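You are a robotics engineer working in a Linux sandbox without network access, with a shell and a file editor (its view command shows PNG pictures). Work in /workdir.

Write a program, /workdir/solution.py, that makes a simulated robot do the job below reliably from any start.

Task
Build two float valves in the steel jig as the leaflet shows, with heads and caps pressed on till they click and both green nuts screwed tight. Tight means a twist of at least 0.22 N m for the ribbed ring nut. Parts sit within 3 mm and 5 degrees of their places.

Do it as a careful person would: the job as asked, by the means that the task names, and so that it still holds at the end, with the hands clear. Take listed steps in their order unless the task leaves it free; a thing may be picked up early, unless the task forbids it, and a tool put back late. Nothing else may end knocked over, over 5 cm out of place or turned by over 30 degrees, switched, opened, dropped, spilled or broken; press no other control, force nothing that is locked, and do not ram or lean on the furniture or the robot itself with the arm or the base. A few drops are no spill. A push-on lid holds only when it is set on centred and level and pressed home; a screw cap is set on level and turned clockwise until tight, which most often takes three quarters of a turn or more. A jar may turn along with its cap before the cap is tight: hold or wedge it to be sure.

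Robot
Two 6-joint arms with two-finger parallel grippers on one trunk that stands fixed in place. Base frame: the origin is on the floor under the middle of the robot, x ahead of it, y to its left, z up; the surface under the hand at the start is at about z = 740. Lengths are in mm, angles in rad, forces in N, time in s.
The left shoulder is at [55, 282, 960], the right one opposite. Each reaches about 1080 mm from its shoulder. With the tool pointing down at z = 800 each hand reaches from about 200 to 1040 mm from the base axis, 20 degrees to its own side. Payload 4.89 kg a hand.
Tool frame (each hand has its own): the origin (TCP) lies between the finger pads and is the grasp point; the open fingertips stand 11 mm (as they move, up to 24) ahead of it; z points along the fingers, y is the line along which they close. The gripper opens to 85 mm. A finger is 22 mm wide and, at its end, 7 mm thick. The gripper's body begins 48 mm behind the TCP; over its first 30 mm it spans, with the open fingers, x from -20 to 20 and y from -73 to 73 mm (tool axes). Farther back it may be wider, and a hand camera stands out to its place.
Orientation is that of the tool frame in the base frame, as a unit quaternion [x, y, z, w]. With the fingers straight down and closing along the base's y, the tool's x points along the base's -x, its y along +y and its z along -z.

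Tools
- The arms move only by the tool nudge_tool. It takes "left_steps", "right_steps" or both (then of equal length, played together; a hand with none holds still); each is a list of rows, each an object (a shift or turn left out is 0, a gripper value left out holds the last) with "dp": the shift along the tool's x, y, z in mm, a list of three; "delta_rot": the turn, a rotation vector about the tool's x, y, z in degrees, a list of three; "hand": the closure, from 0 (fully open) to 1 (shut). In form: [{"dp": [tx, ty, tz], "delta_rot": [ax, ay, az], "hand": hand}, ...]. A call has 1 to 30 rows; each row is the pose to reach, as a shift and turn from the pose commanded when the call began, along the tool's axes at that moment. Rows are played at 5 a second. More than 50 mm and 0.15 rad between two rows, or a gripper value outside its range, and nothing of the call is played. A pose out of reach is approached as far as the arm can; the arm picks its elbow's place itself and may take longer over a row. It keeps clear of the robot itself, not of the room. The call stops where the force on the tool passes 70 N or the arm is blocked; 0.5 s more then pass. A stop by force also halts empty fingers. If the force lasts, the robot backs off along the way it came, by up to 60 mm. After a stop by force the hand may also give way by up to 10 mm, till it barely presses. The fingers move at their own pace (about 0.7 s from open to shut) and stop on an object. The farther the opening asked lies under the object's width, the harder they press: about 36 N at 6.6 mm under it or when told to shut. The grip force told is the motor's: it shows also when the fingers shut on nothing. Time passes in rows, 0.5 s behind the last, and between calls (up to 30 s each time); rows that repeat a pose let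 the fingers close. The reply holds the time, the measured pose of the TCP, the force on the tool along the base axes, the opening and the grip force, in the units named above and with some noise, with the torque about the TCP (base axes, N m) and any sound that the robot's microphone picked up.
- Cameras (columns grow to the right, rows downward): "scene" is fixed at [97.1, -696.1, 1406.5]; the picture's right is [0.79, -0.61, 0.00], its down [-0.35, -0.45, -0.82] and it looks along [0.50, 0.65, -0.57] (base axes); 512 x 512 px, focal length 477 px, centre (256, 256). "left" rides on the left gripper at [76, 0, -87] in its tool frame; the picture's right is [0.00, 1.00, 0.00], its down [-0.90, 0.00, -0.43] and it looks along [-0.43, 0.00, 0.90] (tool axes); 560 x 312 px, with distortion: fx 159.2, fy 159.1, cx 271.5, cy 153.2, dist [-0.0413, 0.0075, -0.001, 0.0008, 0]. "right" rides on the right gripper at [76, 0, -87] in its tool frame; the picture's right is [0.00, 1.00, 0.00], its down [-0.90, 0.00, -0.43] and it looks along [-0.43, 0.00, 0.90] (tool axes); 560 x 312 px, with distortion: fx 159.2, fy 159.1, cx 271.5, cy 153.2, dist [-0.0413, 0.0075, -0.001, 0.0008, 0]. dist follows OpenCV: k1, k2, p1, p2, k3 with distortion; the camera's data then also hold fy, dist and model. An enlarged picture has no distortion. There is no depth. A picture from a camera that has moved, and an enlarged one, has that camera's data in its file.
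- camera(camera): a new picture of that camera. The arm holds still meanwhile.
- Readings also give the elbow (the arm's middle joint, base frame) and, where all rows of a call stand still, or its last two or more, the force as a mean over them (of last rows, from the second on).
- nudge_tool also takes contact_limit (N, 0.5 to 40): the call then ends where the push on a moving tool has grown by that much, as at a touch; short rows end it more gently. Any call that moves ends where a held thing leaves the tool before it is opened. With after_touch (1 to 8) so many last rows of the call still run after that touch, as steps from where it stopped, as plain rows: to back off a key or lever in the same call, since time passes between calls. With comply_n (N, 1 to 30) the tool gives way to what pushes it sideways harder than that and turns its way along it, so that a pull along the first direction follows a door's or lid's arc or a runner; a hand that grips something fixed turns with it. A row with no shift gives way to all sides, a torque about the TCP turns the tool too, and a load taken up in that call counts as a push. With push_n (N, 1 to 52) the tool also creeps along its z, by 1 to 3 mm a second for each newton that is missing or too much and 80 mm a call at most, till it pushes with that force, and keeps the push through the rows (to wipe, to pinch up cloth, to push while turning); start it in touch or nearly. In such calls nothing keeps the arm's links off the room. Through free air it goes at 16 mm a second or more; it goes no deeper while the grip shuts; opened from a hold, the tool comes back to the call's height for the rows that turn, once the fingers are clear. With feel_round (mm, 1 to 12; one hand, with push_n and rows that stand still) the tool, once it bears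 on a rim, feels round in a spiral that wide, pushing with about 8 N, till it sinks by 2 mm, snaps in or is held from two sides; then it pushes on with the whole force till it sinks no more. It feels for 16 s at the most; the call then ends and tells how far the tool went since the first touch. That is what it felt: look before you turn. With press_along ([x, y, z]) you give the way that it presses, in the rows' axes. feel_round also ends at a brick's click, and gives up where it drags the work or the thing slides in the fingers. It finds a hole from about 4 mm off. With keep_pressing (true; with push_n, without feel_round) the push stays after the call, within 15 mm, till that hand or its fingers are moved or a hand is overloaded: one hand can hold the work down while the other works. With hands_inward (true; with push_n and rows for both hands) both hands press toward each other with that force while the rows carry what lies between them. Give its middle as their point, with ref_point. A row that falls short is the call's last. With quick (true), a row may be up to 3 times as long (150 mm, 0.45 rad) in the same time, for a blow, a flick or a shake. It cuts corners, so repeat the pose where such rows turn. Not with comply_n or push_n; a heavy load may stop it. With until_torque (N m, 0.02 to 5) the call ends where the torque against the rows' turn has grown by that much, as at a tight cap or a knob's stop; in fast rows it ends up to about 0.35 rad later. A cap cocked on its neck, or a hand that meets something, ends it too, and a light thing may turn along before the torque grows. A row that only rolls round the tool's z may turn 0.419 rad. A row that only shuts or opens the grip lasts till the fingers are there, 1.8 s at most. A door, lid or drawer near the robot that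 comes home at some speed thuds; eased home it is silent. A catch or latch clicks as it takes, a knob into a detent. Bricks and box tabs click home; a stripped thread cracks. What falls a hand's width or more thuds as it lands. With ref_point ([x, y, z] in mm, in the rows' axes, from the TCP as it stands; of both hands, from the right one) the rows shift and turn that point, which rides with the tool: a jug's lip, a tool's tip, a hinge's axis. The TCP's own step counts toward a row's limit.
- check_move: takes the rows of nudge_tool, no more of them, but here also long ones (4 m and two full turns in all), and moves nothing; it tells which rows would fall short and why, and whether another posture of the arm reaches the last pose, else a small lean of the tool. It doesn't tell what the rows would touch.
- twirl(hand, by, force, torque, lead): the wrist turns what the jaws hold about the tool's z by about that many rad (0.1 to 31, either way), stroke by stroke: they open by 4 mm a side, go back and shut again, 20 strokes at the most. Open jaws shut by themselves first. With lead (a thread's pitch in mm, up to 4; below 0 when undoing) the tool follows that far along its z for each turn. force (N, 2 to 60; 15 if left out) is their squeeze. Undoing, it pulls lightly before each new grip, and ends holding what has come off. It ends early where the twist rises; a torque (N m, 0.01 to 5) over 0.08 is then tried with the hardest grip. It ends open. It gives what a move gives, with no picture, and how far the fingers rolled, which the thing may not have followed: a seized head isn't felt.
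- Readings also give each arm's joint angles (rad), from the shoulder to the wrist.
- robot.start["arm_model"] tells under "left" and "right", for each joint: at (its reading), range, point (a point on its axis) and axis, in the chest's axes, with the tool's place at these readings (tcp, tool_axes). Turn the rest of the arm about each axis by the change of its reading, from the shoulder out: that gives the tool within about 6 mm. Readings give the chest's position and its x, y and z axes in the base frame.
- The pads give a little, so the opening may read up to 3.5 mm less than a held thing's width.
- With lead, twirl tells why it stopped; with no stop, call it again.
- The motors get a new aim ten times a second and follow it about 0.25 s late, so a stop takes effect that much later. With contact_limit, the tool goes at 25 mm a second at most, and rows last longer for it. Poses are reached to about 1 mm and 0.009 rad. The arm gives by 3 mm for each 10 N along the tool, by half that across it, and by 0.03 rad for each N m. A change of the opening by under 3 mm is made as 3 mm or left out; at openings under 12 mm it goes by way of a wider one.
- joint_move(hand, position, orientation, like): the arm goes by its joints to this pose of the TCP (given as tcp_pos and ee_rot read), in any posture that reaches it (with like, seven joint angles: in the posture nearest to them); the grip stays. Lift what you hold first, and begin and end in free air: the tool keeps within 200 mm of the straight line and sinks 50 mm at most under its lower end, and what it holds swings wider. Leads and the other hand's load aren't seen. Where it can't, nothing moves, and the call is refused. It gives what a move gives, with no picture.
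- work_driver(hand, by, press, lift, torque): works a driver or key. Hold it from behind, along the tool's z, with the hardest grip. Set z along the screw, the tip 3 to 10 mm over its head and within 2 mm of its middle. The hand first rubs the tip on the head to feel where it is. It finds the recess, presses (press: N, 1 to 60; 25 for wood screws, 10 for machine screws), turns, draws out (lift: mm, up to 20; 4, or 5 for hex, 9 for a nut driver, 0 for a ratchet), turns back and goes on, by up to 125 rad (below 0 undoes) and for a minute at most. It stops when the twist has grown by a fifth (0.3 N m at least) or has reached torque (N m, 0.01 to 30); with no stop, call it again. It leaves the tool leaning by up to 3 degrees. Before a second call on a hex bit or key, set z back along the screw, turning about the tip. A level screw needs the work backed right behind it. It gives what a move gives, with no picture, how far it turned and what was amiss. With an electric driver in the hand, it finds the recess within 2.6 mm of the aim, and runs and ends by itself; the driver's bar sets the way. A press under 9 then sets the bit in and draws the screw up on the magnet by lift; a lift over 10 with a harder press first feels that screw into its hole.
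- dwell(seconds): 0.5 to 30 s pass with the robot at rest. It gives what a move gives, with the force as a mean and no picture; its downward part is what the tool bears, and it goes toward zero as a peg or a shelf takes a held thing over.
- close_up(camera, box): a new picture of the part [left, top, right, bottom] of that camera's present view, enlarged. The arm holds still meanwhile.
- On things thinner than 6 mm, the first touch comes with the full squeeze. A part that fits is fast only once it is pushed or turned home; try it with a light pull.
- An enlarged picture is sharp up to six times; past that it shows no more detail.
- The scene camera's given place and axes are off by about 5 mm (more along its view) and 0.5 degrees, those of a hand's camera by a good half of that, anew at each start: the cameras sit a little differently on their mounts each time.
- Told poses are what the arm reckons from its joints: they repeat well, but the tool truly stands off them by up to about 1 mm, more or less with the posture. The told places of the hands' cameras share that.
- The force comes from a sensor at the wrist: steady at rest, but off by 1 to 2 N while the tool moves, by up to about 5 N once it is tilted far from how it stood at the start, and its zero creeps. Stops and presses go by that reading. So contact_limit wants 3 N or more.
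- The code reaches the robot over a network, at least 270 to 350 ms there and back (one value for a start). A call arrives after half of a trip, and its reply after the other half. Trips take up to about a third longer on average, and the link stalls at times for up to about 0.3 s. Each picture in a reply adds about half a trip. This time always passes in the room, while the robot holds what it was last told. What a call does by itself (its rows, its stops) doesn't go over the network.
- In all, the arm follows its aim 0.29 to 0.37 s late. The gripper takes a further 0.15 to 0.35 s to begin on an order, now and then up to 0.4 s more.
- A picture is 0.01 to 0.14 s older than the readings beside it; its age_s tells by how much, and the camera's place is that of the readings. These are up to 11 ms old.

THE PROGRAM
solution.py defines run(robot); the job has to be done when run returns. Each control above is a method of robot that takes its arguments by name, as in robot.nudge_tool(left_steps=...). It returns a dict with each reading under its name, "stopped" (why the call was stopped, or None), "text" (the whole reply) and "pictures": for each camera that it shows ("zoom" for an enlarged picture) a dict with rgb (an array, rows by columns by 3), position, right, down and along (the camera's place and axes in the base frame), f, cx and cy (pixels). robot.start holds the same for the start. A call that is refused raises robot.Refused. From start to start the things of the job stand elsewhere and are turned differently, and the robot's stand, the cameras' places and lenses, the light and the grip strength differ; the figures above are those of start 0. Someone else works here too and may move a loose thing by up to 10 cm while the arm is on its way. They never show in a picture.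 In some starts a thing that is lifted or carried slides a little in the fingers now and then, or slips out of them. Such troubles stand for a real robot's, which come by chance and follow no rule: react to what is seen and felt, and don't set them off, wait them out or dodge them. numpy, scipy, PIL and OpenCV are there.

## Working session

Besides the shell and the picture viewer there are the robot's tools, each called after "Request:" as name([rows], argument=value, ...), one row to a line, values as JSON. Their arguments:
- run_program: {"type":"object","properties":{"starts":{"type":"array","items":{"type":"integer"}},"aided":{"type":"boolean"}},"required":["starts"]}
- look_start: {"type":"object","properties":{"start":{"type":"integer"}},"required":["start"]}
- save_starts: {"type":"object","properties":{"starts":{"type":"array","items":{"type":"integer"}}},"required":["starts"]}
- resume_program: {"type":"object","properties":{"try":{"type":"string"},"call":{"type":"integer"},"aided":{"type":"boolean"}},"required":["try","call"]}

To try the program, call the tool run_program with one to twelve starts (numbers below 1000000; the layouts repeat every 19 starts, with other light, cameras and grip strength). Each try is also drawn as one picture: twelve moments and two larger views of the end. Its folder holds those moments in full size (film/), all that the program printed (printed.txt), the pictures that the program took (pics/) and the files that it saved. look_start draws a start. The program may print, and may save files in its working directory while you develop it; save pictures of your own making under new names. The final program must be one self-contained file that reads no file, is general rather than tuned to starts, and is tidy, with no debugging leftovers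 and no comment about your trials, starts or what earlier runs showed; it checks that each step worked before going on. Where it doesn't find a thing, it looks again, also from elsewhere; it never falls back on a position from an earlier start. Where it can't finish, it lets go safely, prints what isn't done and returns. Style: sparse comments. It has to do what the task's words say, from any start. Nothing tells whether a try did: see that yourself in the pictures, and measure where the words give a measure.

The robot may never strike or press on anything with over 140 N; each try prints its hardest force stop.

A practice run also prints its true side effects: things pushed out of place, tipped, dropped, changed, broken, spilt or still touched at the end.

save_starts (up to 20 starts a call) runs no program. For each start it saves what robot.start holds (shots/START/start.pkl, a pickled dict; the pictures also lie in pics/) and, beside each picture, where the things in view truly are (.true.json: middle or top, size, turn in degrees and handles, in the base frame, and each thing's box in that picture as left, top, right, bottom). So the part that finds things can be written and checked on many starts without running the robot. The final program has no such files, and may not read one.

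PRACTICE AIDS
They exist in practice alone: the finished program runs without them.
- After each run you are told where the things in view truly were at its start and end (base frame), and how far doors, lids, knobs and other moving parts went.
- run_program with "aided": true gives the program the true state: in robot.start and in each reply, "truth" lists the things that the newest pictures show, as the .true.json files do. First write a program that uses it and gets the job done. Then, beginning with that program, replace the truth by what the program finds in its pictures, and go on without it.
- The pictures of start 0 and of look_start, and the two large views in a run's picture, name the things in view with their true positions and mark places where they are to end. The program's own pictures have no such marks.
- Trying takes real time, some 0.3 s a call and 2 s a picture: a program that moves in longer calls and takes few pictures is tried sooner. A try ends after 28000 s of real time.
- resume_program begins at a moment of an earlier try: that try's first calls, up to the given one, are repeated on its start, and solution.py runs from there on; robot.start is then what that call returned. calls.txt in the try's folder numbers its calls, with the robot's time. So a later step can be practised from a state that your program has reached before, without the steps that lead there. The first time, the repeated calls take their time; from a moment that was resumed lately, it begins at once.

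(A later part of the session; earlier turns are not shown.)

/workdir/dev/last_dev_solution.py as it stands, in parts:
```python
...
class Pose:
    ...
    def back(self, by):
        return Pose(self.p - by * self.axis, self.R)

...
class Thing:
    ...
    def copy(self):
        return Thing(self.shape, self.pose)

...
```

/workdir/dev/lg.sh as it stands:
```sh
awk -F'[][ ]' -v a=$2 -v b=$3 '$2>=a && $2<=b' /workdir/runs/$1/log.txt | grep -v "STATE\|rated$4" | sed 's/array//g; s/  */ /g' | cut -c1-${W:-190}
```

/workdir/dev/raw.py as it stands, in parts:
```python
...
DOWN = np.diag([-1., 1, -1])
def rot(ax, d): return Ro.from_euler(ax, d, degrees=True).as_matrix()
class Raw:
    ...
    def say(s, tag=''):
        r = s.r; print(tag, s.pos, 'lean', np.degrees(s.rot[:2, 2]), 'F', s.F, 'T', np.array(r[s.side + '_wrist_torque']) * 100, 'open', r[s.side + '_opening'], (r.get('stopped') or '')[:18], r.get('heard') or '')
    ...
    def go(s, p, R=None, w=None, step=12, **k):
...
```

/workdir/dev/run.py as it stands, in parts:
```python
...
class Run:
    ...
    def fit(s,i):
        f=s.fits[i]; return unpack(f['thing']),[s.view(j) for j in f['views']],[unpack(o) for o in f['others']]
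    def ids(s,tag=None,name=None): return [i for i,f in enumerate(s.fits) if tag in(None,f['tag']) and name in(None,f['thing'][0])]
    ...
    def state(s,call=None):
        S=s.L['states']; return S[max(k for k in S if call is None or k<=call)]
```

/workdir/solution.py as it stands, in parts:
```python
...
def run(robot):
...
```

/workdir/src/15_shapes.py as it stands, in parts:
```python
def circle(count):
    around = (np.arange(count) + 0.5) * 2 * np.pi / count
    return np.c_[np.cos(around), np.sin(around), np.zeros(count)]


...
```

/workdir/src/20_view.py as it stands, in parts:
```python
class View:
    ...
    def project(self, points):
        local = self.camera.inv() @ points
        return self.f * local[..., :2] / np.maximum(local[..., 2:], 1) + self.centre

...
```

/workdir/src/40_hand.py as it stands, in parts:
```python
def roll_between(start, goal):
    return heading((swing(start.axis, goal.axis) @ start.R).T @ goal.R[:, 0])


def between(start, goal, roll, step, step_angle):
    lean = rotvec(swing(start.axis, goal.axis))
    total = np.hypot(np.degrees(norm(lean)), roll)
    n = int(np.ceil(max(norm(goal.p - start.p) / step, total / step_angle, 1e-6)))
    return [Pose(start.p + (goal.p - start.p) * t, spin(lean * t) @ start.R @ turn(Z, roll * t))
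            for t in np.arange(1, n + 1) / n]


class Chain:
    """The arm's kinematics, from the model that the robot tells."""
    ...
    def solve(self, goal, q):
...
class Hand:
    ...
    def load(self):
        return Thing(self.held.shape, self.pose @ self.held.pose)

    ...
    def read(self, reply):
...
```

View /tmp/a.png

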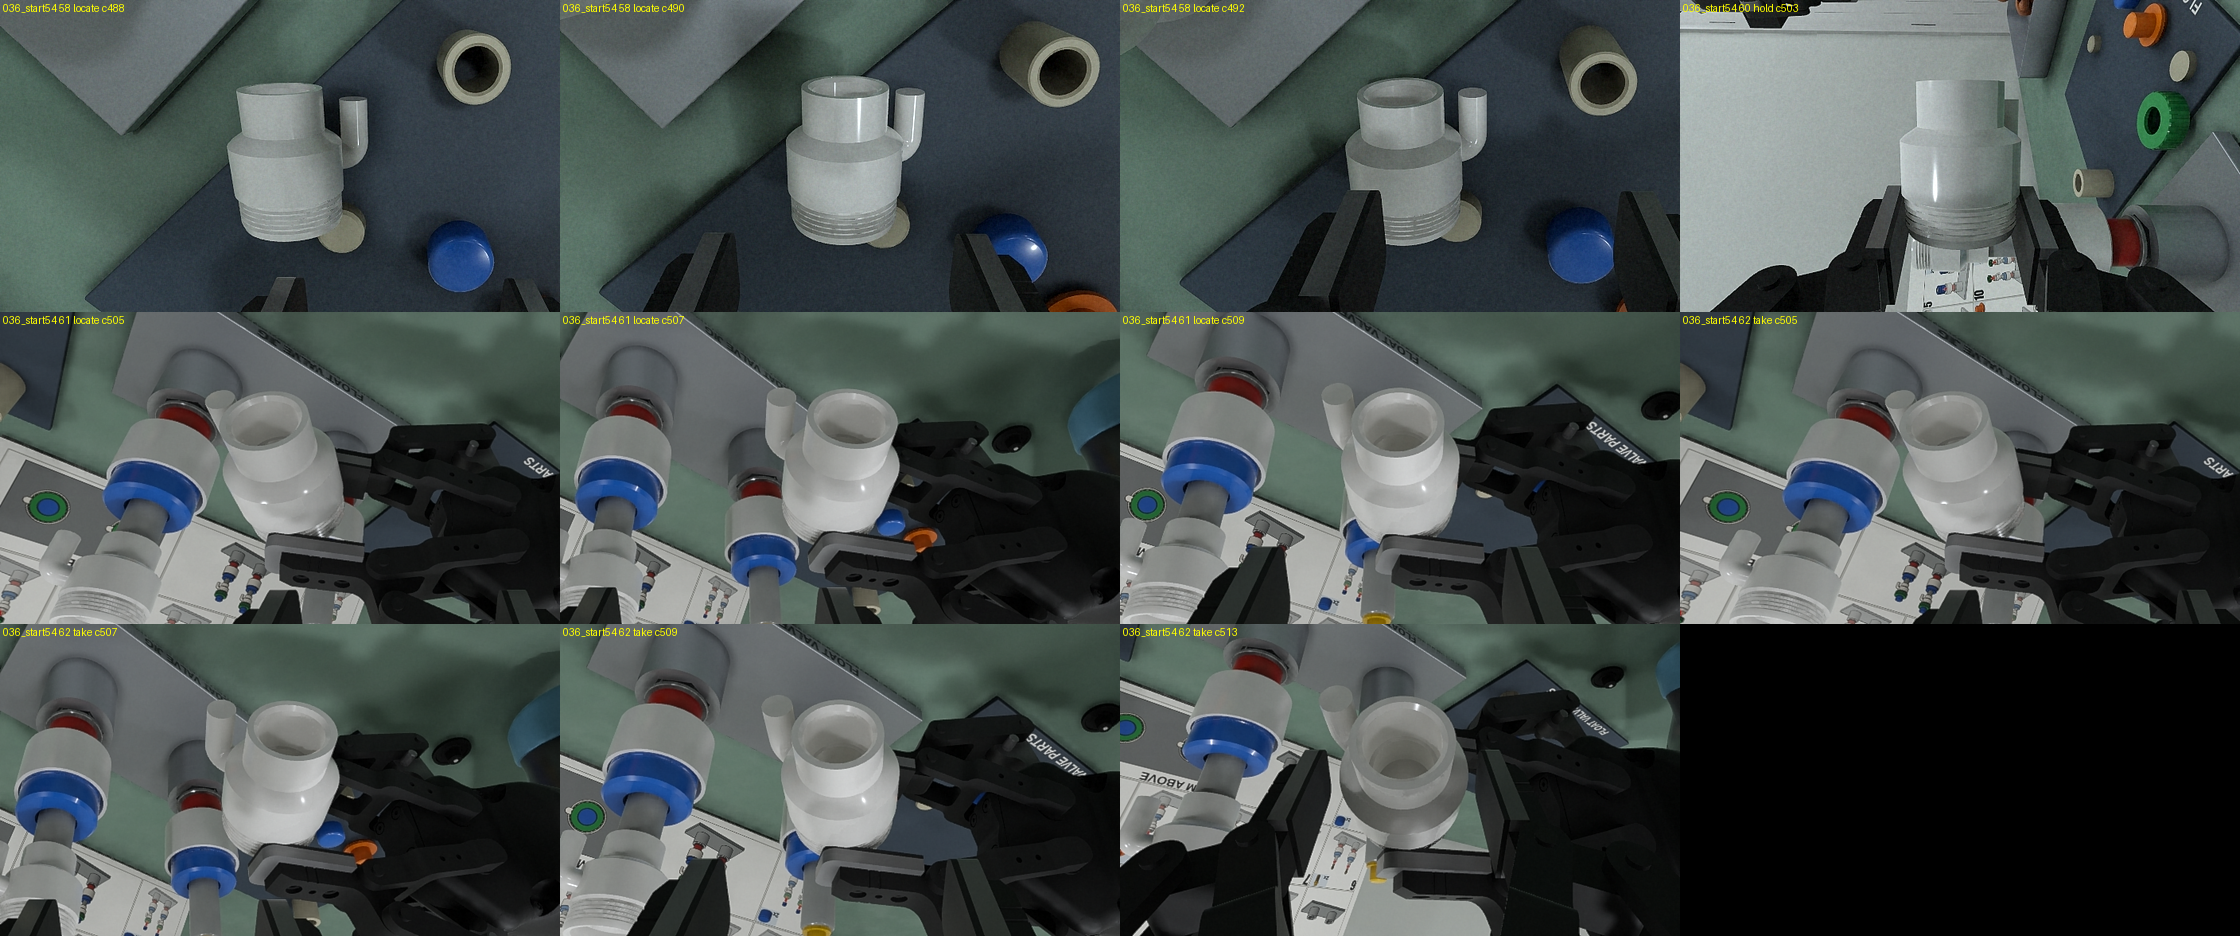

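```bash
cd /workdir && cat > /tmp/t.py <<'EOF'
exec(open('/workdir/dev/run.py').read())
import inspect
R=Run('036_start54')
t,V,O=R.fit(62)
v=V[-1]
print([k for k in vars(v)])
img=np.array(Image.open(R.pics[R.fits[62]['views'][-1]]).convert('RGB'))
Z_=6
u0,v0=225,60
crop=img[v0:v0+140,u0:u0+130].astype(float)
crop=np.clip((crop-crop.min())/(np.percentile(crop,99)-crop.min())*255,0,255).astype(np.uint8)
big=cv2.resize(crop,None,fx=Z_,fy=Z_,interpolation=cv2.INTER_CUBIC)
big2=big.copy()
for r,z,c in ((11.3,0,(255,0,0)),(11.3,18,(0,255,0)),(9.5,18,(0,0,255)),(9.5,31,(255,255,0))):
    P=t.pose@(circle(40)*r+Z*z)
    uv=v.project(P)
    uv=uv[0] if isinstance(uv,tuple) else uv
    for p in uv: cv2.circle(big2,(int((p[0]-u0+.5)*Z_),int((p[1]-v0+.5)*Z_)),2,c,-1)
Image.fromarray(np.hstack([big,big2])).save('/tmp/a.png')
EOF
python /tmp/t.py; sed -n 1,83p src/20_view.py
```

```text
['hand', 'opening', 'rgb', 'size', 'f', 'centre', 'tool', 'picture', 'shares', 'call']


class View:
    """An enlarged picture of a hand's camera."""

    def __init__(self, picture, hand):
        self.hand, self.opening = hand, hand.opening
        self.rgb = np.asarray(picture["rgb"])
        self.size = np.array(self.rgb.shape[1::-1])
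        self.f, self.centre = picture["f"], np.array([picture["cx"], picture["cy"]]) - 0.5
        axes = np.array([picture["right"], picture["down"], picture["along"]]).T
        self.tool = Pose(picture["position"] + hand.shift, Rotation.from_matrix(axes).as_matrix()) @ MOUNT.inv()
        note_view(self, picture)
        self.shares = {}

    @property
    def camera(self):
        return self.tool @ self.hand.mount

    def project(self, points):
        local = self.camera.inv() @ points
        return self.f * local[..., :2] / np.maximum(local[..., 2:], 1) + self.centre

    def shows(self, points, margin=2):
        pixels = self.project(points)
        return ((pixels > margin) & (pixels < self.size - 1 - margin)).all(-1)

    def footprint(self, z):
        """Where the picture's corners lie on a level plane."""
        camera = self.camera
        rays = np.c_[(np.array([[0, 0], [0, 1], [1, 0], [1, 1]]) * self.size - self.centre) / self.f, np.ones(4)] @ camera.R.T
        return camera.p[:2] + rays[:, :2] * (camera.p[2] - z) / np.maximum(-rays[:, 2:], 0.01)

    def flatten(self, image, origin, step, size, **options):
        """The picture laid onto a level grid that begins at `origin`."""
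        back = self.camera.inv()
        lens = np.array([[self.f, 0, self.centre[0]], [0, self.f, self.centre[1]], [0, 0, 1]])
        H = lens @ np.c_[back.R[:, :2] * step, back @ origin]
        return cv2.warpPerspective(image, H, tuple(size), flags=cv2.INTER_LINEAR | cv2.WARP_INVERSE_MAP, **options)

    def covered(self, things):
        """1 at the pixels that show one of these convex things."""
        mask = np.zeros(self.size[::-1], np.float32)
        for thing in things:
            ahead = thing.cloud[(self.camera.inv() @ thing.cloud)[:, 2] > 20]
            if len(ahead):
                cv2.fillConvexPoly(mask, cv2.convexHull(self.project(ahead).round().astype(np.int32)), 1)
        return cv2.dilate(mask, np.ones((5, 5)))

    @property
    def balanced(self):
        return cv2.GaussianBlur((self.rgb * self.hand.balance).astype(np.float32), (0, 0), 0.7)

    @cached_property
    def tones(self):
        """Lightness and two colour axes, in which equal steps are about equally plain."""
        r, g, b = cv2.split(np.log(self.balanced + 0.25))
        return cv2.merge([(r + g + b) / 3, 1.5 * (r - g), 1.2 * ((r + g) / 2 - b)])

    def share(self, colour):
        """How well each pixel fits a colour, from 0 to 1."""
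        if colour not in self.shares:
            hue, saturation, value = cv2.split(cv2.cvtColor(cv2.GaussianBlur(self.balanced, (0, 0), 0.7), cv2.COLOR_RGB2HSV))
            middle, width, saturations, values = COLOURS[colour]
            fits = ramp(np.abs(wrap(hue - middle)), width + 6, width)
            for x, (a, b, c, d) in ((saturation, saturations), (value, values)):
                fits = fits * ramp(x, a, b) * ramp(x, d, c)
            self.shares = {colour: fits.astype(np.float32)}
        return self.shares[colour]

    def white_balance(self):
        """Gains that make the brightest greys neutral and the bench top's green 1."""
        pixels = cv2.GaussianBlur(self.rgb.astype(np.float32), (0, 0), 1.5).reshape(-1, 3)
        greys = pixels[np.ptp(pixels, axis=1) < 0.2 * pixels.max(1)]
        white = greys[greys.sum(1) > np.percentile(greys.sum(1), 95)].mean(0)
        r, g, b = (pixels / white).T
        return 1 / white / np.median(g[(g > 1.06 * r) & (g > 1.04 * b)])


def sample(image, pixels):
    flat = pixels.reshape(-1, pixels.shape[-2], 2).astype(np.float32)
    found = cv2.remap(image, flat, None, cv2.INTER_LINEAR, borderMode=cv2.BORDER_REPLICATE)
    return found.reshape(pixels.shape[:-1] + image.shape[2:])
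```

View /tmp/a.png

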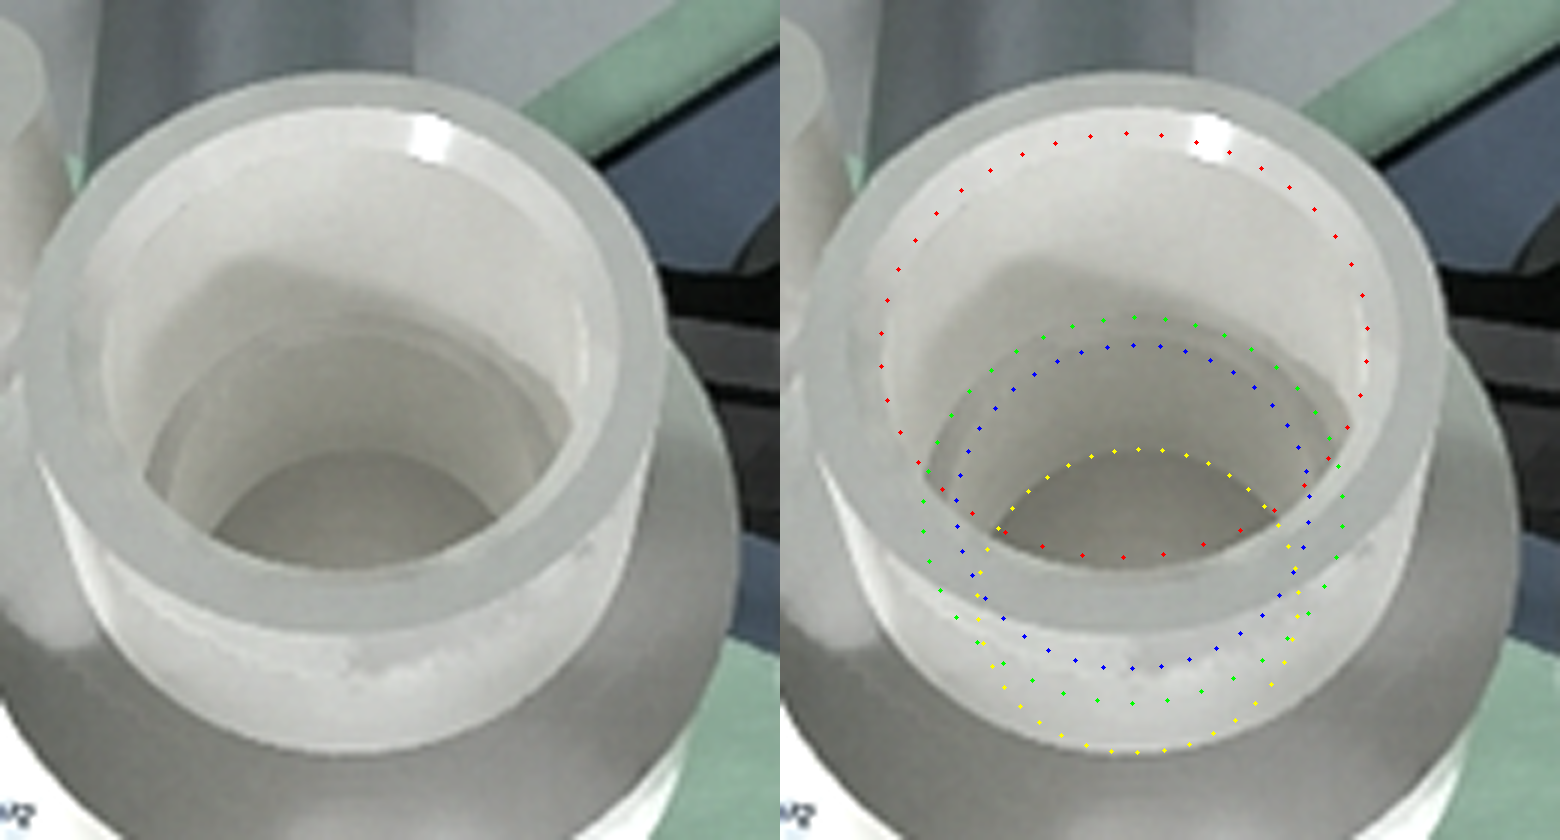

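```bash
cd /workdir && sed -n 1,188p src/25_fit.py
```

```text
class Thing:
    def __init__(self, shape, pose):
        self.shape, self.pose = shape, pose
        self.support = self.expected = self.latest = 0

    @property
    def middle(self):
        return self.pose @ self.shape.middle

    @property
    def top(self):
        return self.pose @ (Z * self.shape.height)

    @property
    def cloud(self):
        return self.pose @ self.shape.cloud

    @property
    def tilt(self):
        return angle(self.pose.axis, Z)

    @property
    def yaw(self):
        return heading(self.pose.R[:, 0])

    def copy(self):
        return Thing(self.shape, self.pose)

    def stood_on(self, point):
        return Thing(self.shape, Pose(point, turn(Z, self.yaw)))

    def distance(self, points):
        return self.shape.distance(self.pose.inv() @ points)

    def neighbours(self, things):
        return [other for other in things if other is not self and other.distance(self.middle) < self.shape.size + 50]

    def nearest(self, points, rays, begin, step):
        """How near to the body, or how deep into it, each ray from a point comes."""
        along = dot(self.middle - points, rays)
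        half = np.sqrt(np.maximum(self.shape.size ** 2 + along ** 2 - norm(self.middle - points, axis=1) ** 2, 0))
        first = np.maximum(along - half, begin)
        meets = along + half > first
        gaps = np.full(len(points), np.inf)
        if meets.any():
            back = self.pose.inv()
            steps = first[meets, None] + np.arange(0, (along + half - first)[meets].max(), step)
            local = (back @ points[meets])[:, None] + (rays[meets] @ back.R.T)[:, None] * steps[..., None]
            gaps[meets] = self.shape.distance(local.astype(np.float32)).min(1)
        return gaps


class Edges:
    """The edges of a thing that a view should show."""

    def __init__(self, thing, view, others):
        self.thing, self.view = thing, view
        eye = view.camera.p
        rows = thing.shape.edges(thing.pose.inv() @ eye)
        rows = rows[view.shows(thing.pose @ rows[:, :3], 5)]
        fingers = Thing(gripper(round(view.opening), False), view.tool)
        for body, depth, step in [(thing, -0.35, 1), (fingers, 0.8, 4)] + [(other, 0.3, 2) for other in others]:
            points = thing.pose @ rows[:, :3]
            rows = rows[body.nearest(points, unit(eye - points), 0.5, step) > depth]
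        self.points, self.tangents, outward, self.play = rows[:, :3], rows[:, 3:6], rows[:, 6:9], rows[:, 9]
        points = thing.pose @ self.points
        across = unit(np.cross(points - eye, self.tangents @ thing.pose.R.T))
        side = np.sign(dot(across, outward @ thing.pose.R.T))
        across *= np.where(side < 0, -1, 1)[:, None]
        beside = points + across
        self.outline = (side != 0) & (thing.nearest(beside, unit(beside - eye), -2 * thing.shape.size, 1.5) > 0)
        self.across = across @ thing.pose.R

    def __len__(self):
        return len(self.points)

    def contrast(self, shifts):
        """How plainly the edges show, for each shift of the thing."""
        view, pose = self.view, self.thing.pose
        points = pose @ self.points + shifts[:, None]
        inner, outer = (view.project(points + k * self.across @ pose.R.T) for k in (-0.9, 0.9))
        step = norm(sample(view.tones, inner) - sample(view.tones, outer), axis=-1)
        share = view.share(self.thing.shape.colour)
        drop = np.maximum(sample(share, inner) - sample(share, outer), 0)
        return (step / (step + 0.1) + drop * self.outline).sum(1)

    def match(self, reach):
        """Looks for each edge up to `reach` mm beside its place."""
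        view, pose = self.view, self.thing.pose
        points = pose @ self.points
        pixels = view.project(points)
        along = unit(view.project(pose @ (self.points + 0.1 * self.tangents)) - pixels)
        normals = along[:, ::-1] * [1, -1]
        scale = dot(view.project(pose @ (self.points + self.across)) - pixels, normals)
        self.normals, self.scale = normals * np.sign(scale)[:, None], np.maximum(np.abs(scale), 0.2)
        self.width = np.maximum(reach * self.scale, 1.8)
        offsets = np.arange(-np.ceil(self.width.max()) - 3, np.ceil(self.width.max()) + 4)
        lines = pixels[:, None] + self.normals[:, None] * offsets[:, None]
        tones = sum(sample(view.tones, lines + k * along[:, None]) for k in (-1.5, 0, 1.5)) / 3
        steps = norm(tones[:, 2:] - tones[:, :-2], axis=-1)
        before, step, after = steps[:, :-2], steps[:, 1:-1], steps[:, 2:]
        share = sample(view.share(self.thing.shape.colour), lines)
        inside = np.maximum(share[:, :-4], share[:, 1:-3])
        drop = np.clip(inside - share[:, 4:], 0, 1)
        fitting = np.where(self.outline[:, None], 0.15 + 0.25 * inside + 0.6 * drop, 1)
        offsets = offsets[2:-2] + np.clip((after - before) / (2 * np.maximum(2 * step - before - after, 1e-6)), -1, 1)
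        plain = ramp(step, 0.012, 0.05) * (step >= before) * (step > after)
        merit = plain * fitting * step / (step + 0.08) * np.exp(-(offsets / self.width[:, None]) ** 2)
        best = np.arange(len(points)), merit.argmax(1)
        self.goals = pixels + self.normals * offsets[best][:, None]
        self.trust = plain[best] * np.sqrt(fitting[best]) * (np.abs(offsets[best]) < 1.3 * self.width)

    def misses(self):
        return dot(self.goals - self.view.project(self.thing.pose @ self.points), self.normals)

    def equations(self):
        """Weighted misses, and how they change with the thing's pose and with the camera's."""
        camera, points = self.view.camera, self.thing.pose @ self.points
        local = camera.inv() @ points
        pull = np.c_[self.normals, -dot(self.normals, local[:, :2]) / local[:, 2]] * self.view.f / local[:, 2:]
        world = pull @ camera.R.T
        misses = self.misses()
        weights = self.trust / np.hypot(0.35, self.play * self.scale) / (1 + (2.2 * misses / self.width) ** 2)
        weights *= 0.4 / np.sqrt(1 + len(self) / 200)
        slopes = np.c_[world, np.cross(points - self.thing.middle, world), -pull, -np.cross(local, pull)]
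        return slopes * weights[:, None], misses * weights

    def support(self):
        near = np.exp(-(self.misses() / np.hypot(1.1, 2 * self.play * self.scale)) ** 2) * self.trust
        weights = np.where(self.outline, 1, 0.5)
        return near @ weights, weights.sum()


def slide(thing, views, shifts, others=()):
    """Moves a thing by that one of the shifts which suits the views best."""
    seen = [edges for edges in (Edges(thing, view, others) for view in views) if len(edges)]
    if seen:
        thing.pose = thing.pose.shifted(shifts[sum(edges.contrast(shifts) for edges in seen).argmax()])
    return thing


def plainness(thing, views, others, usual=0.6):
    """How much plainer than usual a thing's edges show, in sum."""
    seen = [Edges(thing, view, others) for view in views]
    return sum(edges.contrast(np.zeros((1, 3)))[0] - usual * len(edges) for edges in seen if len(edges))


def grid(*spans):
    return np.stack(np.meshgrid(*spans), -1).reshape(-1, len(spans)).astype(float)


def level_shifts(reach):
    span = np.arange(-reach, reach + 0.1, 1.2)
    return grid(span, span, [0])


def fit(thing, views, others=(), reach=5, freedom=(10, 10, 10, 20, 20, 20), frame=np.eye(3), remount=None):
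    """Moves a thing till its edges lie on those in the views. `freedom` tells in mm and degrees
    how far it may be off along the axes of `frame`; `remount` also adjusts that hand's camera."""
    firmness = 1 / np.r_[freedom[:3], np.radians(freedom[3:]), [3] * 3, np.radians([0.4] * 3)]
    axes = np.eye(12)
    axes[:3, :3] = axes[3:6, 3:6] = frame.T
    count = 12 if remount else 6
    prior = (firmness[:, None] * axes)[:count, :count]
    moved, seen = np.zeros(count), []
    reaches = [reach] + [r for r in (9, 6, 4, 2.5, 1.5) if r <= reach] + [0.9, 0.9]
    for stage, reach in enumerate(reaches):
        if stage % 2 == 0:
            seen = [edges for edges in (Edges(thing, view, others) for view in views) if len(edges) > 8]
        if not seen:
            thing.support = thing.latest = 0
            return thing
        for edges in seen:
            edges.match(reach)
        for _ in range(3):
            slopes, misses = (np.concatenate(part) for part in zip(*(edges.equations() for edges in seen)))
            slopes = slopes[:, :count]
            step = np.linalg.solve(slopes.T @ slopes + prior.T @ prior, slopes.T @ misses - prior.T @ prior @ moved)
            moved += step
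            thing.pose = thing.pose.turned(spin(step[3:6]), thing.middle).shifted(step[:3])
            if remount:
                remount.mount = remount.mount @ Pose(step[6:9], spin(step[9:]))
    found, expected = np.transpose([edges.support() for edges in seen])
    thing.expected = expected.sum()
    thing.support, thing.latest = found.sum() / (thing.expected + 5), found[-1] / (expected[-1] + 5)
    return thing
```

```bash
cd /workdir && cat > /tmp/t.py <<'EOF'
exec(open('/workdir/dev/run.py').read())
for name in ['036_start44','036_start47','036_start48','036_start49','036_start52','036_start54','036_start40']:
    R=Run(name)
    for i in R.ids('inspect','filter'):
        f,V,O=R.fit(i)
        tube=min((o for o in O if o.shape is TUBE),key=lambda o:norm(o.top-f.top))
        rest=[o for o in O if o is not tube]
        t2=fit(tube.copy(),V,rest+[f],2.5,freedom=(1.5,1.5,0.2,0.3,0.3,2))
        f2=fit(f.copy(),V,rest+[t2],1.5,freedom=(1.5,1.5,0.2,0.3,0.3,2))
        a=(f2.pose@(Z*32))[:2]-t2.top[:2]
        out=f"{name} {i} y={tube.top[1]:.0f} inspect views: {a.round(2)} |{norm(a):.2f}|"
        for j in R.ids('mate','tube'):
            t,W,P=R.fit(j)
            if j>i and norm(t.top-tube.top)<5:
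                ff=min((o for o in P if o.shape is FILTER),key=lambda o:norm(o.top-f.top))
                f3=fit(ff.copy(),W,[o for o in P if o is not ff]+[t],1.5,freedom=(1.5,1.5,0.2,0.3,0.3,2))
                b=(f3.pose@(Z*32))[:2]-t.top[:2]
                out+=f"   mate views {j}: {b.round(2)} |{norm(b):.2f}|"
                break
        print(out)
EOF
python /tmp/t.py
```

```text
036_start44 49 y=-150 inspect views: [-0.33 -0.29] |0.44|   mate views 62: [-0.43 -0.35] |0.55|
036_start44 54 y=-30 inspect views: [-0.12 -0.08] |0.15|   mate views 57: [-0.18 -0.29] |0.35|
036_start47 48 y=-151 inspect views: [-0.37 -0.31] |0.48|   mate views 62: [-0.45 -0.23] |0.50|
036_start47 53 y=-31 inspect views: [-0.84 -0.01] |0.84|   mate views 56: [-0.82 -0.05] |0.82|
036_start48 47 y=-99 inspect views: [ 0.38 -0.37] |0.53|   mate views 55: [ 0.36 -0.29] |0.46|
036_start48 52 y=21 inspect views: [ 0.01 -0.53] |0.53|   mate views 63: [-0.01 -0.62] |0.62|
036_start49 47 y=-49 inspect views: [ 0.64 -0.62] |0.89|   mate views 55: [ 0.73 -0.58] |0.93|
036_start49 52 y=71 inspect views: [-0.5   0.08] |0.50|   mate views 60: [-0.45  0.08] |0.45|
036_start52 44 y=20 inspect views: [ 0.31 -0.1 ] |0.32|   mate views 60: [ 0.31 -0.17] |0.35|
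036_start52 49 y=-100 inspect views: [ 0.24 -0.26] |0.35|   mate views 52: [ 0.21 -0.29] |0.36|
036_start54 44 y=-30 inspect views: [ 0.92 -0.04] |0.92|   mate views 66: [0.87 0.09] |0.87|
036_start54 52 y=-151 inspect views: [-0.39 -0.31] |0.50|   mate views 55: [-0.47 -0.31] |0.57|
036_start40 52 y=21 inspect views: [ 0.88 -0.25] |0.91|
```

```bash
cd /workdir && cat dev/raw.py - > solution.py <<'EOF'
def run(robot):
    h = Raw(robot, 'left', (661, -30))
    h.say('start')
    p0, R0 = h.p.copy(), h.R.copy()
    def done(): return h.r.get('heard') == 'snap'
    up = p0 + [0, 0, 7]
    h.go(up).say('unload')
    for d in (25, -25, 0):
        h.go(up, rot('z', d) @ R0).say(f'light swivel {d}')
        if done(): return
    h.go(p0, R0).say('load')
    if done(): return
    for d in (25, -25, 0):
        h.go(p0, rot('z', d) @ R0).say(f'swivel {d}')
        if done(): return
    c = p0 - [0, 0, 45]
    for a in range(0, 361, 60):
        Rw = Ro.from_rotvec(np.radians(3) * np.array([np.cos(np.radians(a)), np.sin(np.radians(a)), 0])).as_matrix()
        h.go(c + Rw @ (p0 - c), Rw @ R0).say(f'wobble {a}')
        if done(): return
    h.go(p0, R0).say('straight')
    for z in (6, 12, 16, 20, 24):
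        h.go(p0 - [0, 0, z], R0).say(f'press {z}')
        if done(): return
EOF
```

```text
(no output)
```

Request:
resume_program(try="036_start54", call=557)

```text
start 54: the program ran to its end; ended at 983 s after 13 calls; force stops 0; side effects: iv head1 is still touched; picture: runs/038_start54/film.png
truly, at the start (base frame, mm): riser tube middle [803.0, 290.0, 831.0], turned 53.0 degrees; height collar middle [696.0, 160.0, 758.0], turned 90.0 degrees; float guard middle [723.0, 223.0, 764.0], turned 82.0 degrees; ring float middle [803.0, 88.0, 771.0], turned 2.0 degrees; inlet filter middle [594.0, 70.0, 768.0], turned 120.0 degrees; rubber diaphragm middle [509.0, 148.0, 747.0], turned 63.0 degrees; pilot insert middle [644.0, 213.0, 759.0], turned -102.0 degrees; riser tube middle [611.0, -477.0, 831.0], turned 131.0 degrees; height collar middle [680.0, -360.0, 758.0], turned -90.0 degrees; float guard middle [782.0, -350.0, 764.0], turned 32.0 degrees; ring float middle [796.0, -455.0, 771.0], turned 137.0 degrees; inlet filter middle [518.0, -308.0, 748.0], turned -112.0 degrees; rubber diaphragm middle [543.0, -462.0, 751.0], turned -104.0 degrees; pilot insert middle [595.0, -334.0, 759.0], turned -90.0 degrees; spout head middle [665.0, 78.0, 763.0], turned 140.0 degrees; ribbed ring nut middle [685.0, 312.0, 754.0], turned 40.0 degrees
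truly, at the end (base frame, mm): riser tube middle [660.0, -30.0, 842.0], turned 94.0 degrees; height collar middle [660.0, -29.0, 818.0], turned 85.0 degrees; float guard middle [661.0, -30.0, 848.0], turned 87.0 degrees; ring float middle [660.0, -30.0, 859.0], turned 7.0 degrees; rubber diaphragm middle [509.0, 148.0, 747.0], turned 63.0 degrees; pilot insert middle [644.0, 213.0, 759.0], turned -102.0 degrees; riser tube middle [660.0, -150.0, 842.0], turned 148.0 degrees; height collar middle [660.0, -150.0, 818.0], turned -54.0 degrees; float guard middle [661.0, -150.0, 848.0], turned 44.0 degrees; ring float middle [660.0, -151.0, 859.0], turned 135.0 degrees; rubber diaphragm middle [543.0, -462.0, 751.0], turned -104.0 degrees; pilot insert middle [595.0, -334.0, 759.0], turned -90.0 degrees; spout head middle [659.0, -37.0, 936.0], turned -90.0 degrees; ribbed ring nut middle [685.0, 312.0, 754.0], turned 40.0 degrees; dust cap middle [647.0, 157.0, 754.0], turned 37.0 degrees; spout head middle [660.0, -157.0, 935.0], turned -90.0 degrees
start [660.3 -29.5 971.4] lean [-0.1 -0.3] F [-1.2  1.4 19.9] T [-7.  0.  0.] open 40.3  
unload [660.7 -29.7 971.5] lean [-0.3 -0.2] F [0.1 0.7 6.4] T [-15.  -7.   0.] open 40.3  
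light swivel 25 [660.3 -29.7 971.5] lean [-0.1 -0.2] F [-0.1  1.4  6.9] T [-15.   3. -17.] open 40.3  
light swivel -25 [660.7 -30.  971.5] lean [-0.4 -0.2] F [-0.4  1.3  5.9] T [-20.   2.  14.] open 40.3  
light swivel 0 [660.8 -30.  971.5] lean [-0.5 -0.3] F [-0.6  1.7  6.4] T [-15.  -1. -15.] open 40.3  
load [660.6 -29.9 971.4] lean [-0.3 -0.3] F [-1.6  2.  19.3] T [ -7.   7. -10.] open 40.3  
swivel 25 [660.6 -29.8 971.4] lean [ 0.2 -0.6] F [-0.7  1.3 19.4] T [ -7. -14. -22.] open 40.3  
swivel -25 [660.5 -29.8 971.4] lean [-0.2 -0.6] F [-0.5  0.9 19.3] T [-26.  -5.  22.] open 40.3  
swivel 0 [660.8 -29.9 971.4] lean [-0.2 -0.7] F [-0.3  1.9 19.5] T [-19. -12. -22.] open 40.3  
wobble 0 [660.1 -33.2 971.4] lean [0.3 2. ] F [-0.2  0.5 20.1] T [-37. -12.   1.] open 40.3  
wobble 60 [662.7 -32.  971.3] lean [-2.3  0.7] F [ 0.4  0.3 18.6] T [-31. -23. -14.] open 40.3  
wobble 120 [661.4 -29.  971.1] lean [-2.4 -2. ] F [-0.9  0.9 19.6] T [-11. -10.  -2.] open 40.3  
wobble 180 [659.5 -27.7 970.8] lean [-0.5 -3.3] F [-1.1  2.3 18.6] T [-7. 18.  4.] open 40.3  
wobble 240 [657.1 -28.6 970.5] lean [ 2.  -2.2] F [-2.5  1.3 17.7] T [-20.  13.   2.] open 40.3  snap
```

```bash
cd /workdir && W=260 bash dev/lg.sh 036_start40 436 490 "XXX" | head -50; bash dev/lg.sh 036_start40 86 125 "XXX" | head -50
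```

```text
[437 800s] way right [([ 440., -299., 825.])]
[439 803s] way right [([ 474., -334., 820.])]
[441 806s] fit 53 locate filter [ 460.1 -334.5 748.1] tilt 86.02 support 0.75 latest 0.73
[441 806s] grip right filter side 5.5 26.2 [ 465.5 -331.1 766.3] -159.34 5.73
[441 806s] way right [([ 467., -327., 811.])]
[448 819s] fit 54 take filter [ 460.1 -334.6 747.9] tilt 86.08 support 0.67 latest 0.6
[450 824s] way right [([ 467., -327., 916.]), ([485., -39., 930.])]
[453 833s] fit 55 hold filter [504.3 -37.7 934. ] tilt 1.29 support 0.53 latest 0.53
[453 833s] in hand [17.1 -0. 18. ] [16.7 -0.1 18.4] 0.65
[453 833s] way left [([ 524., 8., 1020.])]
[455 837s] way left [([ 528., -82., 1019.])]
[457 840s] way left [([ 506., -38., 1020.])]
[459 842s] fit 56 locate filter [503.4 -37.4 934.3] tilt 1.02 support 0.65 latest 0.64
[459 842s] grip left filter top 9 25.4 [502.8 -37.2 971.4] -9.04 1.02
[459 842s] way left [([ 502., -37., 1010.])]
[464 851s] fit 57 take filter [503.5 -37.3 933.8] tilt 1.09 support 0.63 latest 0.58
[467 858s] SHORT right [0.8 0.1 6.6] [0.1 0.2 0.1] F [-1.1 0.6 2.3] q [ 8.4 9.1 21.8 46.5 23.2 0.1] | 
[467 858s] way right [([ 540., -369., 1050.])]
[468 859s] SHORT right [ 98.2 325. 120.8] [ -3.8 -89.7 -3.7] F [-1.1 0.3 2.3] q [ 8.3 9.1 21.8 46.5 23.2 0.1] | 
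[468 859s] BLOCKED right [441.4 -44.1 929.2] [ 539.6 -369.1 1050. ] [-1.1 0.3 2.3] [-0. 0.3 -0.2]
[468 859s] TROUBLE the right arm met something on its way
[468 859s] way left [([ 540., 291., 1050.])]
[469 862s] way right [([ 480., -479., 1010.])]
[470 865s] SHORT right [ 38.2 434.9 80.8] [ -3.8 -89.7 -3.7] F [-1. 0.5 2.2] q [ 8.3 9.1 21.8 46.5 23.2 0.1] | 
[470 865s] BLOCKED right [441.4 -44.2 929.2] [ 479.6 -479.1 1010. ] [-1. 0.5 2.2] [-0. 0.3 -0.2]
[470 865s] TROUBLE the right arm met something on its way
[470 865s] way right [([ 540., -369., 1050.])]
[471 866s] SHORT right [ 98.2 324.9 120.8] [ -3.8 -89.7 -3.7] F [-1. 0.6 2.3] q [ 8.3 9.1 21.8 46.5 23.2 0.1] | 
[471 866s] BLOCKED right [441.4 -44.2 929.2] [ 539.6 -369.1 1050. ] [-1. 0.6 2.3] [-0. 0.3 -0.2]
[471 866s] TROUBLE the right arm met something on its way
[471 866s] way right [([ 480., -479., 1010.])]
[472 868s] SHORT right [ 38.2 434.9 80.8] [ -3.8 -89.7 -3.7] F [-0.9 0.6 2.3] q [ 8.3 9.1 21.8 46.5 23.2 0.1] | 
[472 868s] BLOCKED right [441.4 -44.2 929.2] [ 479.6 -479.1 1010. ] [-0.9 0.6 2.3] [-0. 0.3 -0.2]
[472 868s] TROUBLE the right arm met something on its way
[472 868s] way right [([ 540., -369., 1050.])]
[473 869s] SHORT right [ 98.2 324.9 120.8] [ -3.8 -89.7 -3.7] F [-1. 0.4 2.2] q [ 8.3 9.1 21.8 46.5 23.2 0.1] | 
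[473 869s] BLOCKED right [441.4 -44.2 929.2] [ 539.6 -369.1 1050. ] [-1. 0.4 2.2] [-0. 0.3 -0.2]
[473 869s] TROUBLE the right arm met something on its way
[473 869s] way right [([ 480., -479., 1010.])]
[474 870s] SHORT right [ 38.2 434.9 80.8] [ -3.8 -89.8 -3.7] F [-1.1 0.6 2.1] q [ 8.3 9.1 21.8 46.5 23.2 0.1] | 
[474 870s] BLOCKED right [441.4 -44.2 929.2] [ 479.6 -479.1 1010. ] [-1.1 0.6 2.1] [-0. 0.3 -0.2]
[474 870s] TROUBLE the right arm met something on its way
[474 870s] way right [([ 540., -369., 1050.])]
[475 872s] SHORT right [ 98.2 324.9 120.8] [ -3.8 -89.7 -3.7] F [-1. 0.4 2.2] q [ 8.3 9.1 21.8 46.5 23.2 0.1] | 
[475 872s] BLOCKED right [441.4 -44.2 929.2] [ 539.6 -369.1 1050. ] [-1. 0.4 2.2] [-0. 0.3 -0.2]
[475 872s] TROUBLE the right arm met something on its way
[475 872s] way right [([ 480., -479., 1010.])]
[476 873s] SHORT right [ 38.2 434.9 80.8] [ -3.8 -89.7 -3.7] F [-1. 0.4 2.3] q [ 8.3 9.1 21.8 46.5 23.2 0.1] | 
[476 873s] BLOCKED right [441.4 -44.2 929.2] [ 479.6 -479.1 1010. ] [-1. 0.4 2.3] [-0. 0.3 -0.2]
[476 873s] TROUBLE the right arm met something on its way
[86 121s] pin 0.46 [519.5 344.2 759.8]
[86 121s] pin 0.51 [ 486.3 -223.2 757.3]
[86 121s] rated [('diaphragm', ([520., 344., 753.]), 4, 0.78), ('diaphragm', ([ 488., -223., 749.]), 18, 0.85), ('float', ([718., 151., 772.]), 1, 1.03), ('float', ([ 734., -421., 772.]), 1,
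[86 121s] rated []
[86 121s] found [('filter', ([ 460., -334., 748.]), 84, 0.76), ('cap', ([545., 205., 756.]), 3, 0.74), ('nut', ([ 630., -229., 755.]), 1, 0.69), ('cap', ([ 544., -345., 756.]), 0, 0.73), ('f
[86 121s] way right [([ 769., -196., 979.])]
[88 124s] way right [([ 770., -286., 979.])]
[90 128s] way right [([ 750., -242., 979.])]
[92 130s] fit 0 locate tube [ 749.5 -241. 831.2] tilt 0.0 support 0.68 latest 0.65
[92 130s] grip right tube top 28 35 [ 749.5 -241. 912. ] -1.19 0.0
[92 130s] way right [([ 750., -241., 969.])]
[95 137s] fit 1 take tube [ 749.4 -241.1 831.9] tilt 0.14 support 0.69 latest 0.67
[97 142s] way right [([ 750., -241., 980.]), ([655., -74., 990.])]
[98 145s] reply right [655.6 -73.7 989.7] F [-0.1 0.3 0.7] open 9.5 stopped in row 9 (right hand): the held thing left the tool; the commanded pose is now the measured one 
[98 145s] TROUBLE the tube slipped from the fingers
[98 145s] way right [([ 595., -184., 1010.])]
[100 147s] way right [([ 595., 36., 1010.])]
[102 150s] way right [([ 655., -74., 1010.])]
[104 153s] way right [([ 725., 36., 1010.])]
[106 156s] way right [([ 725., -184., 1010.])]
[108 160s] rated [('tube', ([740., -16., 758.]), 95, 1.03)]
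[108 160s] rated []
[108 160s] found [('tube', ([740., -16., 758.]), 95, 0.75)]
[108 160s] way right [([ 540., -369., 1050.])]
[109 165s] way left [([932., 384., 840.])]
[111 169s] way left [([932., 294., 837.])]
[113 172s] way left [([912., 339., 840.])]
[115 175s] fit 2 locate tube [891. 342.3 756.9] tilt 94.25 support 0.73 latest 0.73
[115 175s] grip left tube side 9 35 [907.1 343. 770.6] 0.12 5.11
[115 175s] way left [([911., 346., 829.])]
[119 183s] fit 3 take tube [891. 342.3 756.8] tilt 93.92 support 0.7 latest 0.58
[121 188s] way left [([910., 345., 916.]), ([485., -89., 960.])]
[123 193s] fit 4 hold tube [498.4 -95.9 945.2] tilt 0.56 support 0.37 latest 0.37
[123 193s] in hand [100. -0. 15.4] [99.8 -0.9 16.5] 0.69
[123 193s] way right [([ 520., -50., 1093.])]
[125 197s] way right [([ 518., -140., 1093.])]
```

```bash
cd /workdir && python - <<'EOF'
import pickle,numpy as np
np.set_printoptions(precision=2,suppress=True,linewidth=200)
S=pickle.load(open('runs/036_start40/log.pkl','rb'))['states']
s=S[min(S)]['start']
for k,v in s['arm_model']['right'].items(): print(k,np.array(v))
print(s['chest position'])
EOF
```

```text
at [0.04 0.18 0.   1.51 1.69 1.57 0.04]
range [[-2.97  2.97]
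 [-1.66  1.95]
 [ 0.    0.  ]
 [ 0.03  2.86]
 [-1.15  4.76]
 [-2.97  2.97]
 [-3.05  3.05]]
point [[  60.  -420.     0. ]
 [  54.  -282.1    0. ]
 [  54.  -282.1    0. ]
 [ 137.  -409.7  417.9]
 [ 525.8 -392.8  370.4]
 [ 520.3 -265.9  370.4]
 [ 620.2 -261.6  270.4]]
axis [[ 0.    0.    1.  ]
 [-0.04  1.    0.  ]
 [ 0.    0.    0.  ]
 [-0.04  1.    0.  ]
 [ 0.04 -1.    0.  ]
 [-1.   -0.04 -0.  ]
 [ 0.    0.   -1.  ]]
slides [False False False False False False False]
tcp [ 620.2 -261.6  128.3]
tool_axes [[-1.  0. -0.]
 [ 0.  1.  0.]
 [ 0.  0. -1.]]
[-0.1, 0.1, 960.0]
```

```bash
cd /workdir && cat > /tmp/t.py <<'EOF'
exec(open('/workdir/dev/run.py').read())
np.set_printoptions(precision=3,suppress=True,linewidth=200)
R=Run('036_start40')
S=R.state(470)
ch=Chain(S['start'],'right')
q=np.array([.83,.91,2.18,4.65,2.32,.01])
aim=Pose(*S['hands'][1]['aim'])
q=ch.solve(aim,q); print(q, aim.p, aim.R)
print('back',ch.solve(aim.back(6.6),q))
for g in (Pose([540,-369,1050],DOWN),Pose([480,-479,1010],DOWN)):
    qq=q
    for p in between(aim,g,roll_between(aim,g),45,8)[:5]:
        qq=ch.solve(p,qq); print(p.p.round(),qq)
EOF
python /tmp/t.py; grep -h "SHORT" runs/0[23]*/log.txt | sed 's/array//g; s/  */ /g' | awk '{print}' | grep -v "8.3 9.1 21.8" | cut -c1-170 | head -40
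```

```text
[0.837 0.907 2.177 4.649 2.324 0.006] [441.4   -44.2   929.229] [[-0.004 -0.083  0.997]
 [ 0.001  0.997  0.083]
 [-1.     0.002 -0.004]]
back [0.849 0.907 2.185 4.657 2.337 0.006]
[450. -71. 939.] [0.761 0.771 2.313 4.483 2.242 0.116]
[458. -98. 949.] [0.671 0.613 2.422 4.291 2.135 0.188]
[ 466. -125.  959.] [0.567 0.433 2.498 4.06  2.015 0.222]
[ 474. -152.  969.] [0.455 0.242 2.535 3.79  1.891 0.222]
[ 482. -180.  980.] [0.341 0.064 2.531 3.492 1.774 0.195]
[445. -80. 936.] [0.751 0.781 2.339 4.52  2.232 0.114]
[ 448. -117.  943.] [0.643 0.632 2.477 4.37  2.109 0.178]
[ 451. -153.  949.] [0.512 0.454 2.584 4.178 1.964 0.196]
[ 454. -189.  956.] [0.361 0.242 2.654 3.923 1.81  0.171]
[ 457. -225.  963.] [0.2   0.014 2.678 3.603 1.663 0.107]
[366 629s] SHORT left [ -2.4 1.7 -16.7] [-1. -2.8 0.1] F [-1.7 0. 33.1] q [ 3.7 6.8 14.7 21.8 15. -11.8] | 
[367 633s] SHORT left [-1. -5.9 21.6] [-2.7 1. 0.1] F [-0.1 0.4 -0.2] q [ 5.8 6.5 10.9 17. 16. 5.8] | 
[467 858s] SHORT right [0.8 0.1 6.6] [0.1 0.2 0.1] F [-1.1 0.6 2.3] q [ 8.4 9.1 21.8 46.5 23.2 0.1] | 
```

```bash
cd /workdir && cat dev/raw.py - > solution.py <<'EOF'
def run(robot):
    print(robot.start['text'][:700])
    h = Raw(robot, 'right', (0, 0))
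    def chk(dp, rv=(0, 0, 0), full=False):
        r = robot.check_move(right_steps=[{'dp': list(map(float, h.R.T @ np.array(dp))), 'delta_rot': list(map(float, rv))}])
        print(dp, rv, {k: v for k, v in r.items() if k != 'pictures'} if full else r['text'][:260].replace('\n', ' '))
    chk((-10, 0, 0), full=True)
    chk((10, 0, 0), full=True)
    for dp in ((0, -20, 0), (0, 20, 0), (0, 0, 20), (9, -27, 10)):
        chk(dp)
    chk((9, -27, 10), (0, -7.5, 0))
    chk((0, 0, 0), (0, -7.5, 0))
    chk((0, 0, 0), (0, 7.5, 0))
EOF
```

```text
(no output)
```

Request:
resume_program(try="036_start40", call=467)

```text
start 40: the program ran to its end; ended at 861 s after 9 calls; force stops 0; side effects: iv filter2 is still touched; picture: runs/039_start40/film.png
truly, at the start (base frame, mm): riser tube middle [891.0, 341.0, 757.0], turned 89.0 degrees; height collar middle [656.0, 221.0, 758.0], turned 166.0 degrees; float guard middle [718.0, 238.0, 764.0], turned -90.0 degrees; ring float middle [718.0, 150.0, 771.0], turned -90.0 degrees; inlet filter middle [571.0, 158.0, 768.0], turned -22.0 degrees; rubber diaphragm middle [520.0, 343.0, 753.0], turned 101.0 degrees; pilot insert middle [545.0, 266.0, 759.0], turned -90.0 degrees; riser tube middle [750.0, -242.0, 831.0], turned 19.0 degrees; height collar middle [603.0, -314.0, 758.0], turned 19.0 degrees; float guard middle [718.0, -312.0, 764.0], turned -90.0 degrees; ring float middle [735.0, -422.0, 771.0], turned 162.0 degrees; inlet filter middle [461.0, -335.0, 748.0], turned 109.0 degrees; rubber diaphragm middle [489.0, -224.0, 751.0], turned 89.0 degrees; pilot insert middle [577.0, -392.0, 759.0], turned -1.0 degrees; spout head middle [642.0, 361.0, 762.0], turned 116.0 degrees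; ribbed ring nut middle [508.0, 103.0, 752.0], turned -178.0 degrees
truly, at the end (base frame, mm): riser tube middle [610.0, -100.0, 842.0], turned 86.0 degrees; height collar middle [610.0, 19.0, 818.0], turned 171.0 degrees; float guard middle [610.0, 20.0, 848.0], turned -87.0 degrees; ring float middle [610.0, 20.0, 859.0], turned -99.0 degrees; inlet filter middle [611.0, 20.0, 917.0], turned -44.0 degrees; rubber diaphragm middle [520.0, 343.0, 753.0], turned 100.0 degrees; pilot insert middle [545.0, 266.0, 759.0], turned -90.0 degrees; riser tube middle [610.0, 20.0, 842.0], turned -94.0 degrees; height collar middle [610.0, -100.0, 818.0], turned 33.0 degrees; float guard middle [611.0, -100.0, 848.0], turned -93.0 degrees; ring float middle [610.0, -100.0, 859.0], turned 165.0 degrees; inlet filter middle [504.0, -39.0, 934.0], turned -103.0 degrees; rubber diaphragm middle [489.0, -224.0, 751.0], turned 89.0 degrees; pilot insert middle [577.0, -392.0, 759.0], turned -1.0 degrees; spout head middle [642.0, 361.0, 762.0], turned 116.0 degrees; ribbed ring nut middle [508.0, 103.0, 752.0], turned -178.0 degrees
clock: 857.9
left_tcp_pos: [504.4, -38.4, 972.1]
left_ee_rot: [0.08, 0.997, -0.004, 0.006]
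left_wrist_force: [0.1, 0.0, 0.9]
left_wrist_torque: [0.0, 0.03, 0.0]
left_opening: 12.5
left_gripper_force: 30.7
left_joint angles: [0.59, 0.375, 0.0, 1.567, 1.957, 1.569, 0.428]
left_elbow: [186.0, 327.9, 1355.1]
right_tcp_pos: [442.1, -43.7, 929.7]
right_ee_rot: [-0.03, 0.708, 0.031, 0.705]
right_wrist_force: [-1.1, 0.6, 2.3]
right_wrist_torque: [-0.01, 0.32, -0.22]
right_opening: 26.5
right_gripper_force: 0.0
right_joint angles: [0.836, 0.908, 0.0, 2.175, 4.648, 2.323, 0.005]
right_elbow: [278.9, -167.0, 1221.9]
right hand out of reach, approached as far as the arm can: row 4 (row 4: the arm would 
(-10, 0, 0) (0, 0, 0) {'stopped': None, 'text': "right hand would fall short: row 1 (row 1: the arm would meet the robot's body; short by 10.0 mm and 0.0 rad; no clear posture reaches the last pose from here; it does with the tool turned by [-0.017, 0.192, -0.192] rad about the base axes)", 'right hand would fall short': "row 1 (row 1: the arm would meet the robot's body; short by 10.0 mm and 0.0 rad; no clear posture reaches the last pose from here; it does with the tool turned by [-0.017, 0.192, -0.192] rad about the base axes)"}
(10, 0, 0) (0, 0, 0) {'stopped': None, 'text': 'every row is in reach', 'every row is in reach': ''}
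(0, -20, 0) (0, 0, 0) right hand would fall short: row 1 (row 1: the arm would meet the robot's body; short by 15.0 mm and 0.0 rad; no clear posture reaches the last pose from here; it does with the tool turned by [-0.017, 0.192, -0.192] rad about the base axes)
(0, 20, 0) (0, 0, 0) right hand would fall short: row 1 (row 1: the arm would meet the robot's body; short by 11.0 mm and 0.0 rad; another posture of the arm reaches the last pose)
(0, 0, 20) (0, 0, 0) every row is in reach
(9, -27, 10) (0, 0, 0) every row is in reach
(9, -27, 10) (0, -7.5, 0) right hand would fall short: row 1 (row 1: joint 4 at its end (1 is at the shoulder); short by 14.0 mm and 0.07 rad; another posture of the arm reaches the last pose)
(0, 0, 0) (0, -7.5, 0) right hand would fall short: row 1 (row 1: joint 4 at its end (1 is at the shoulder); short by 1.0 mm and 0.052 rad; another posture of the arm reaches the last pose)
(0, 0, 0) (0, 7.5, 0) right hand would fall short: row 1 (row 1: the arm would meet the robot's body; short by 0.0 mm and 0.14 rad; another posture of the arm reaches the last pose)
```

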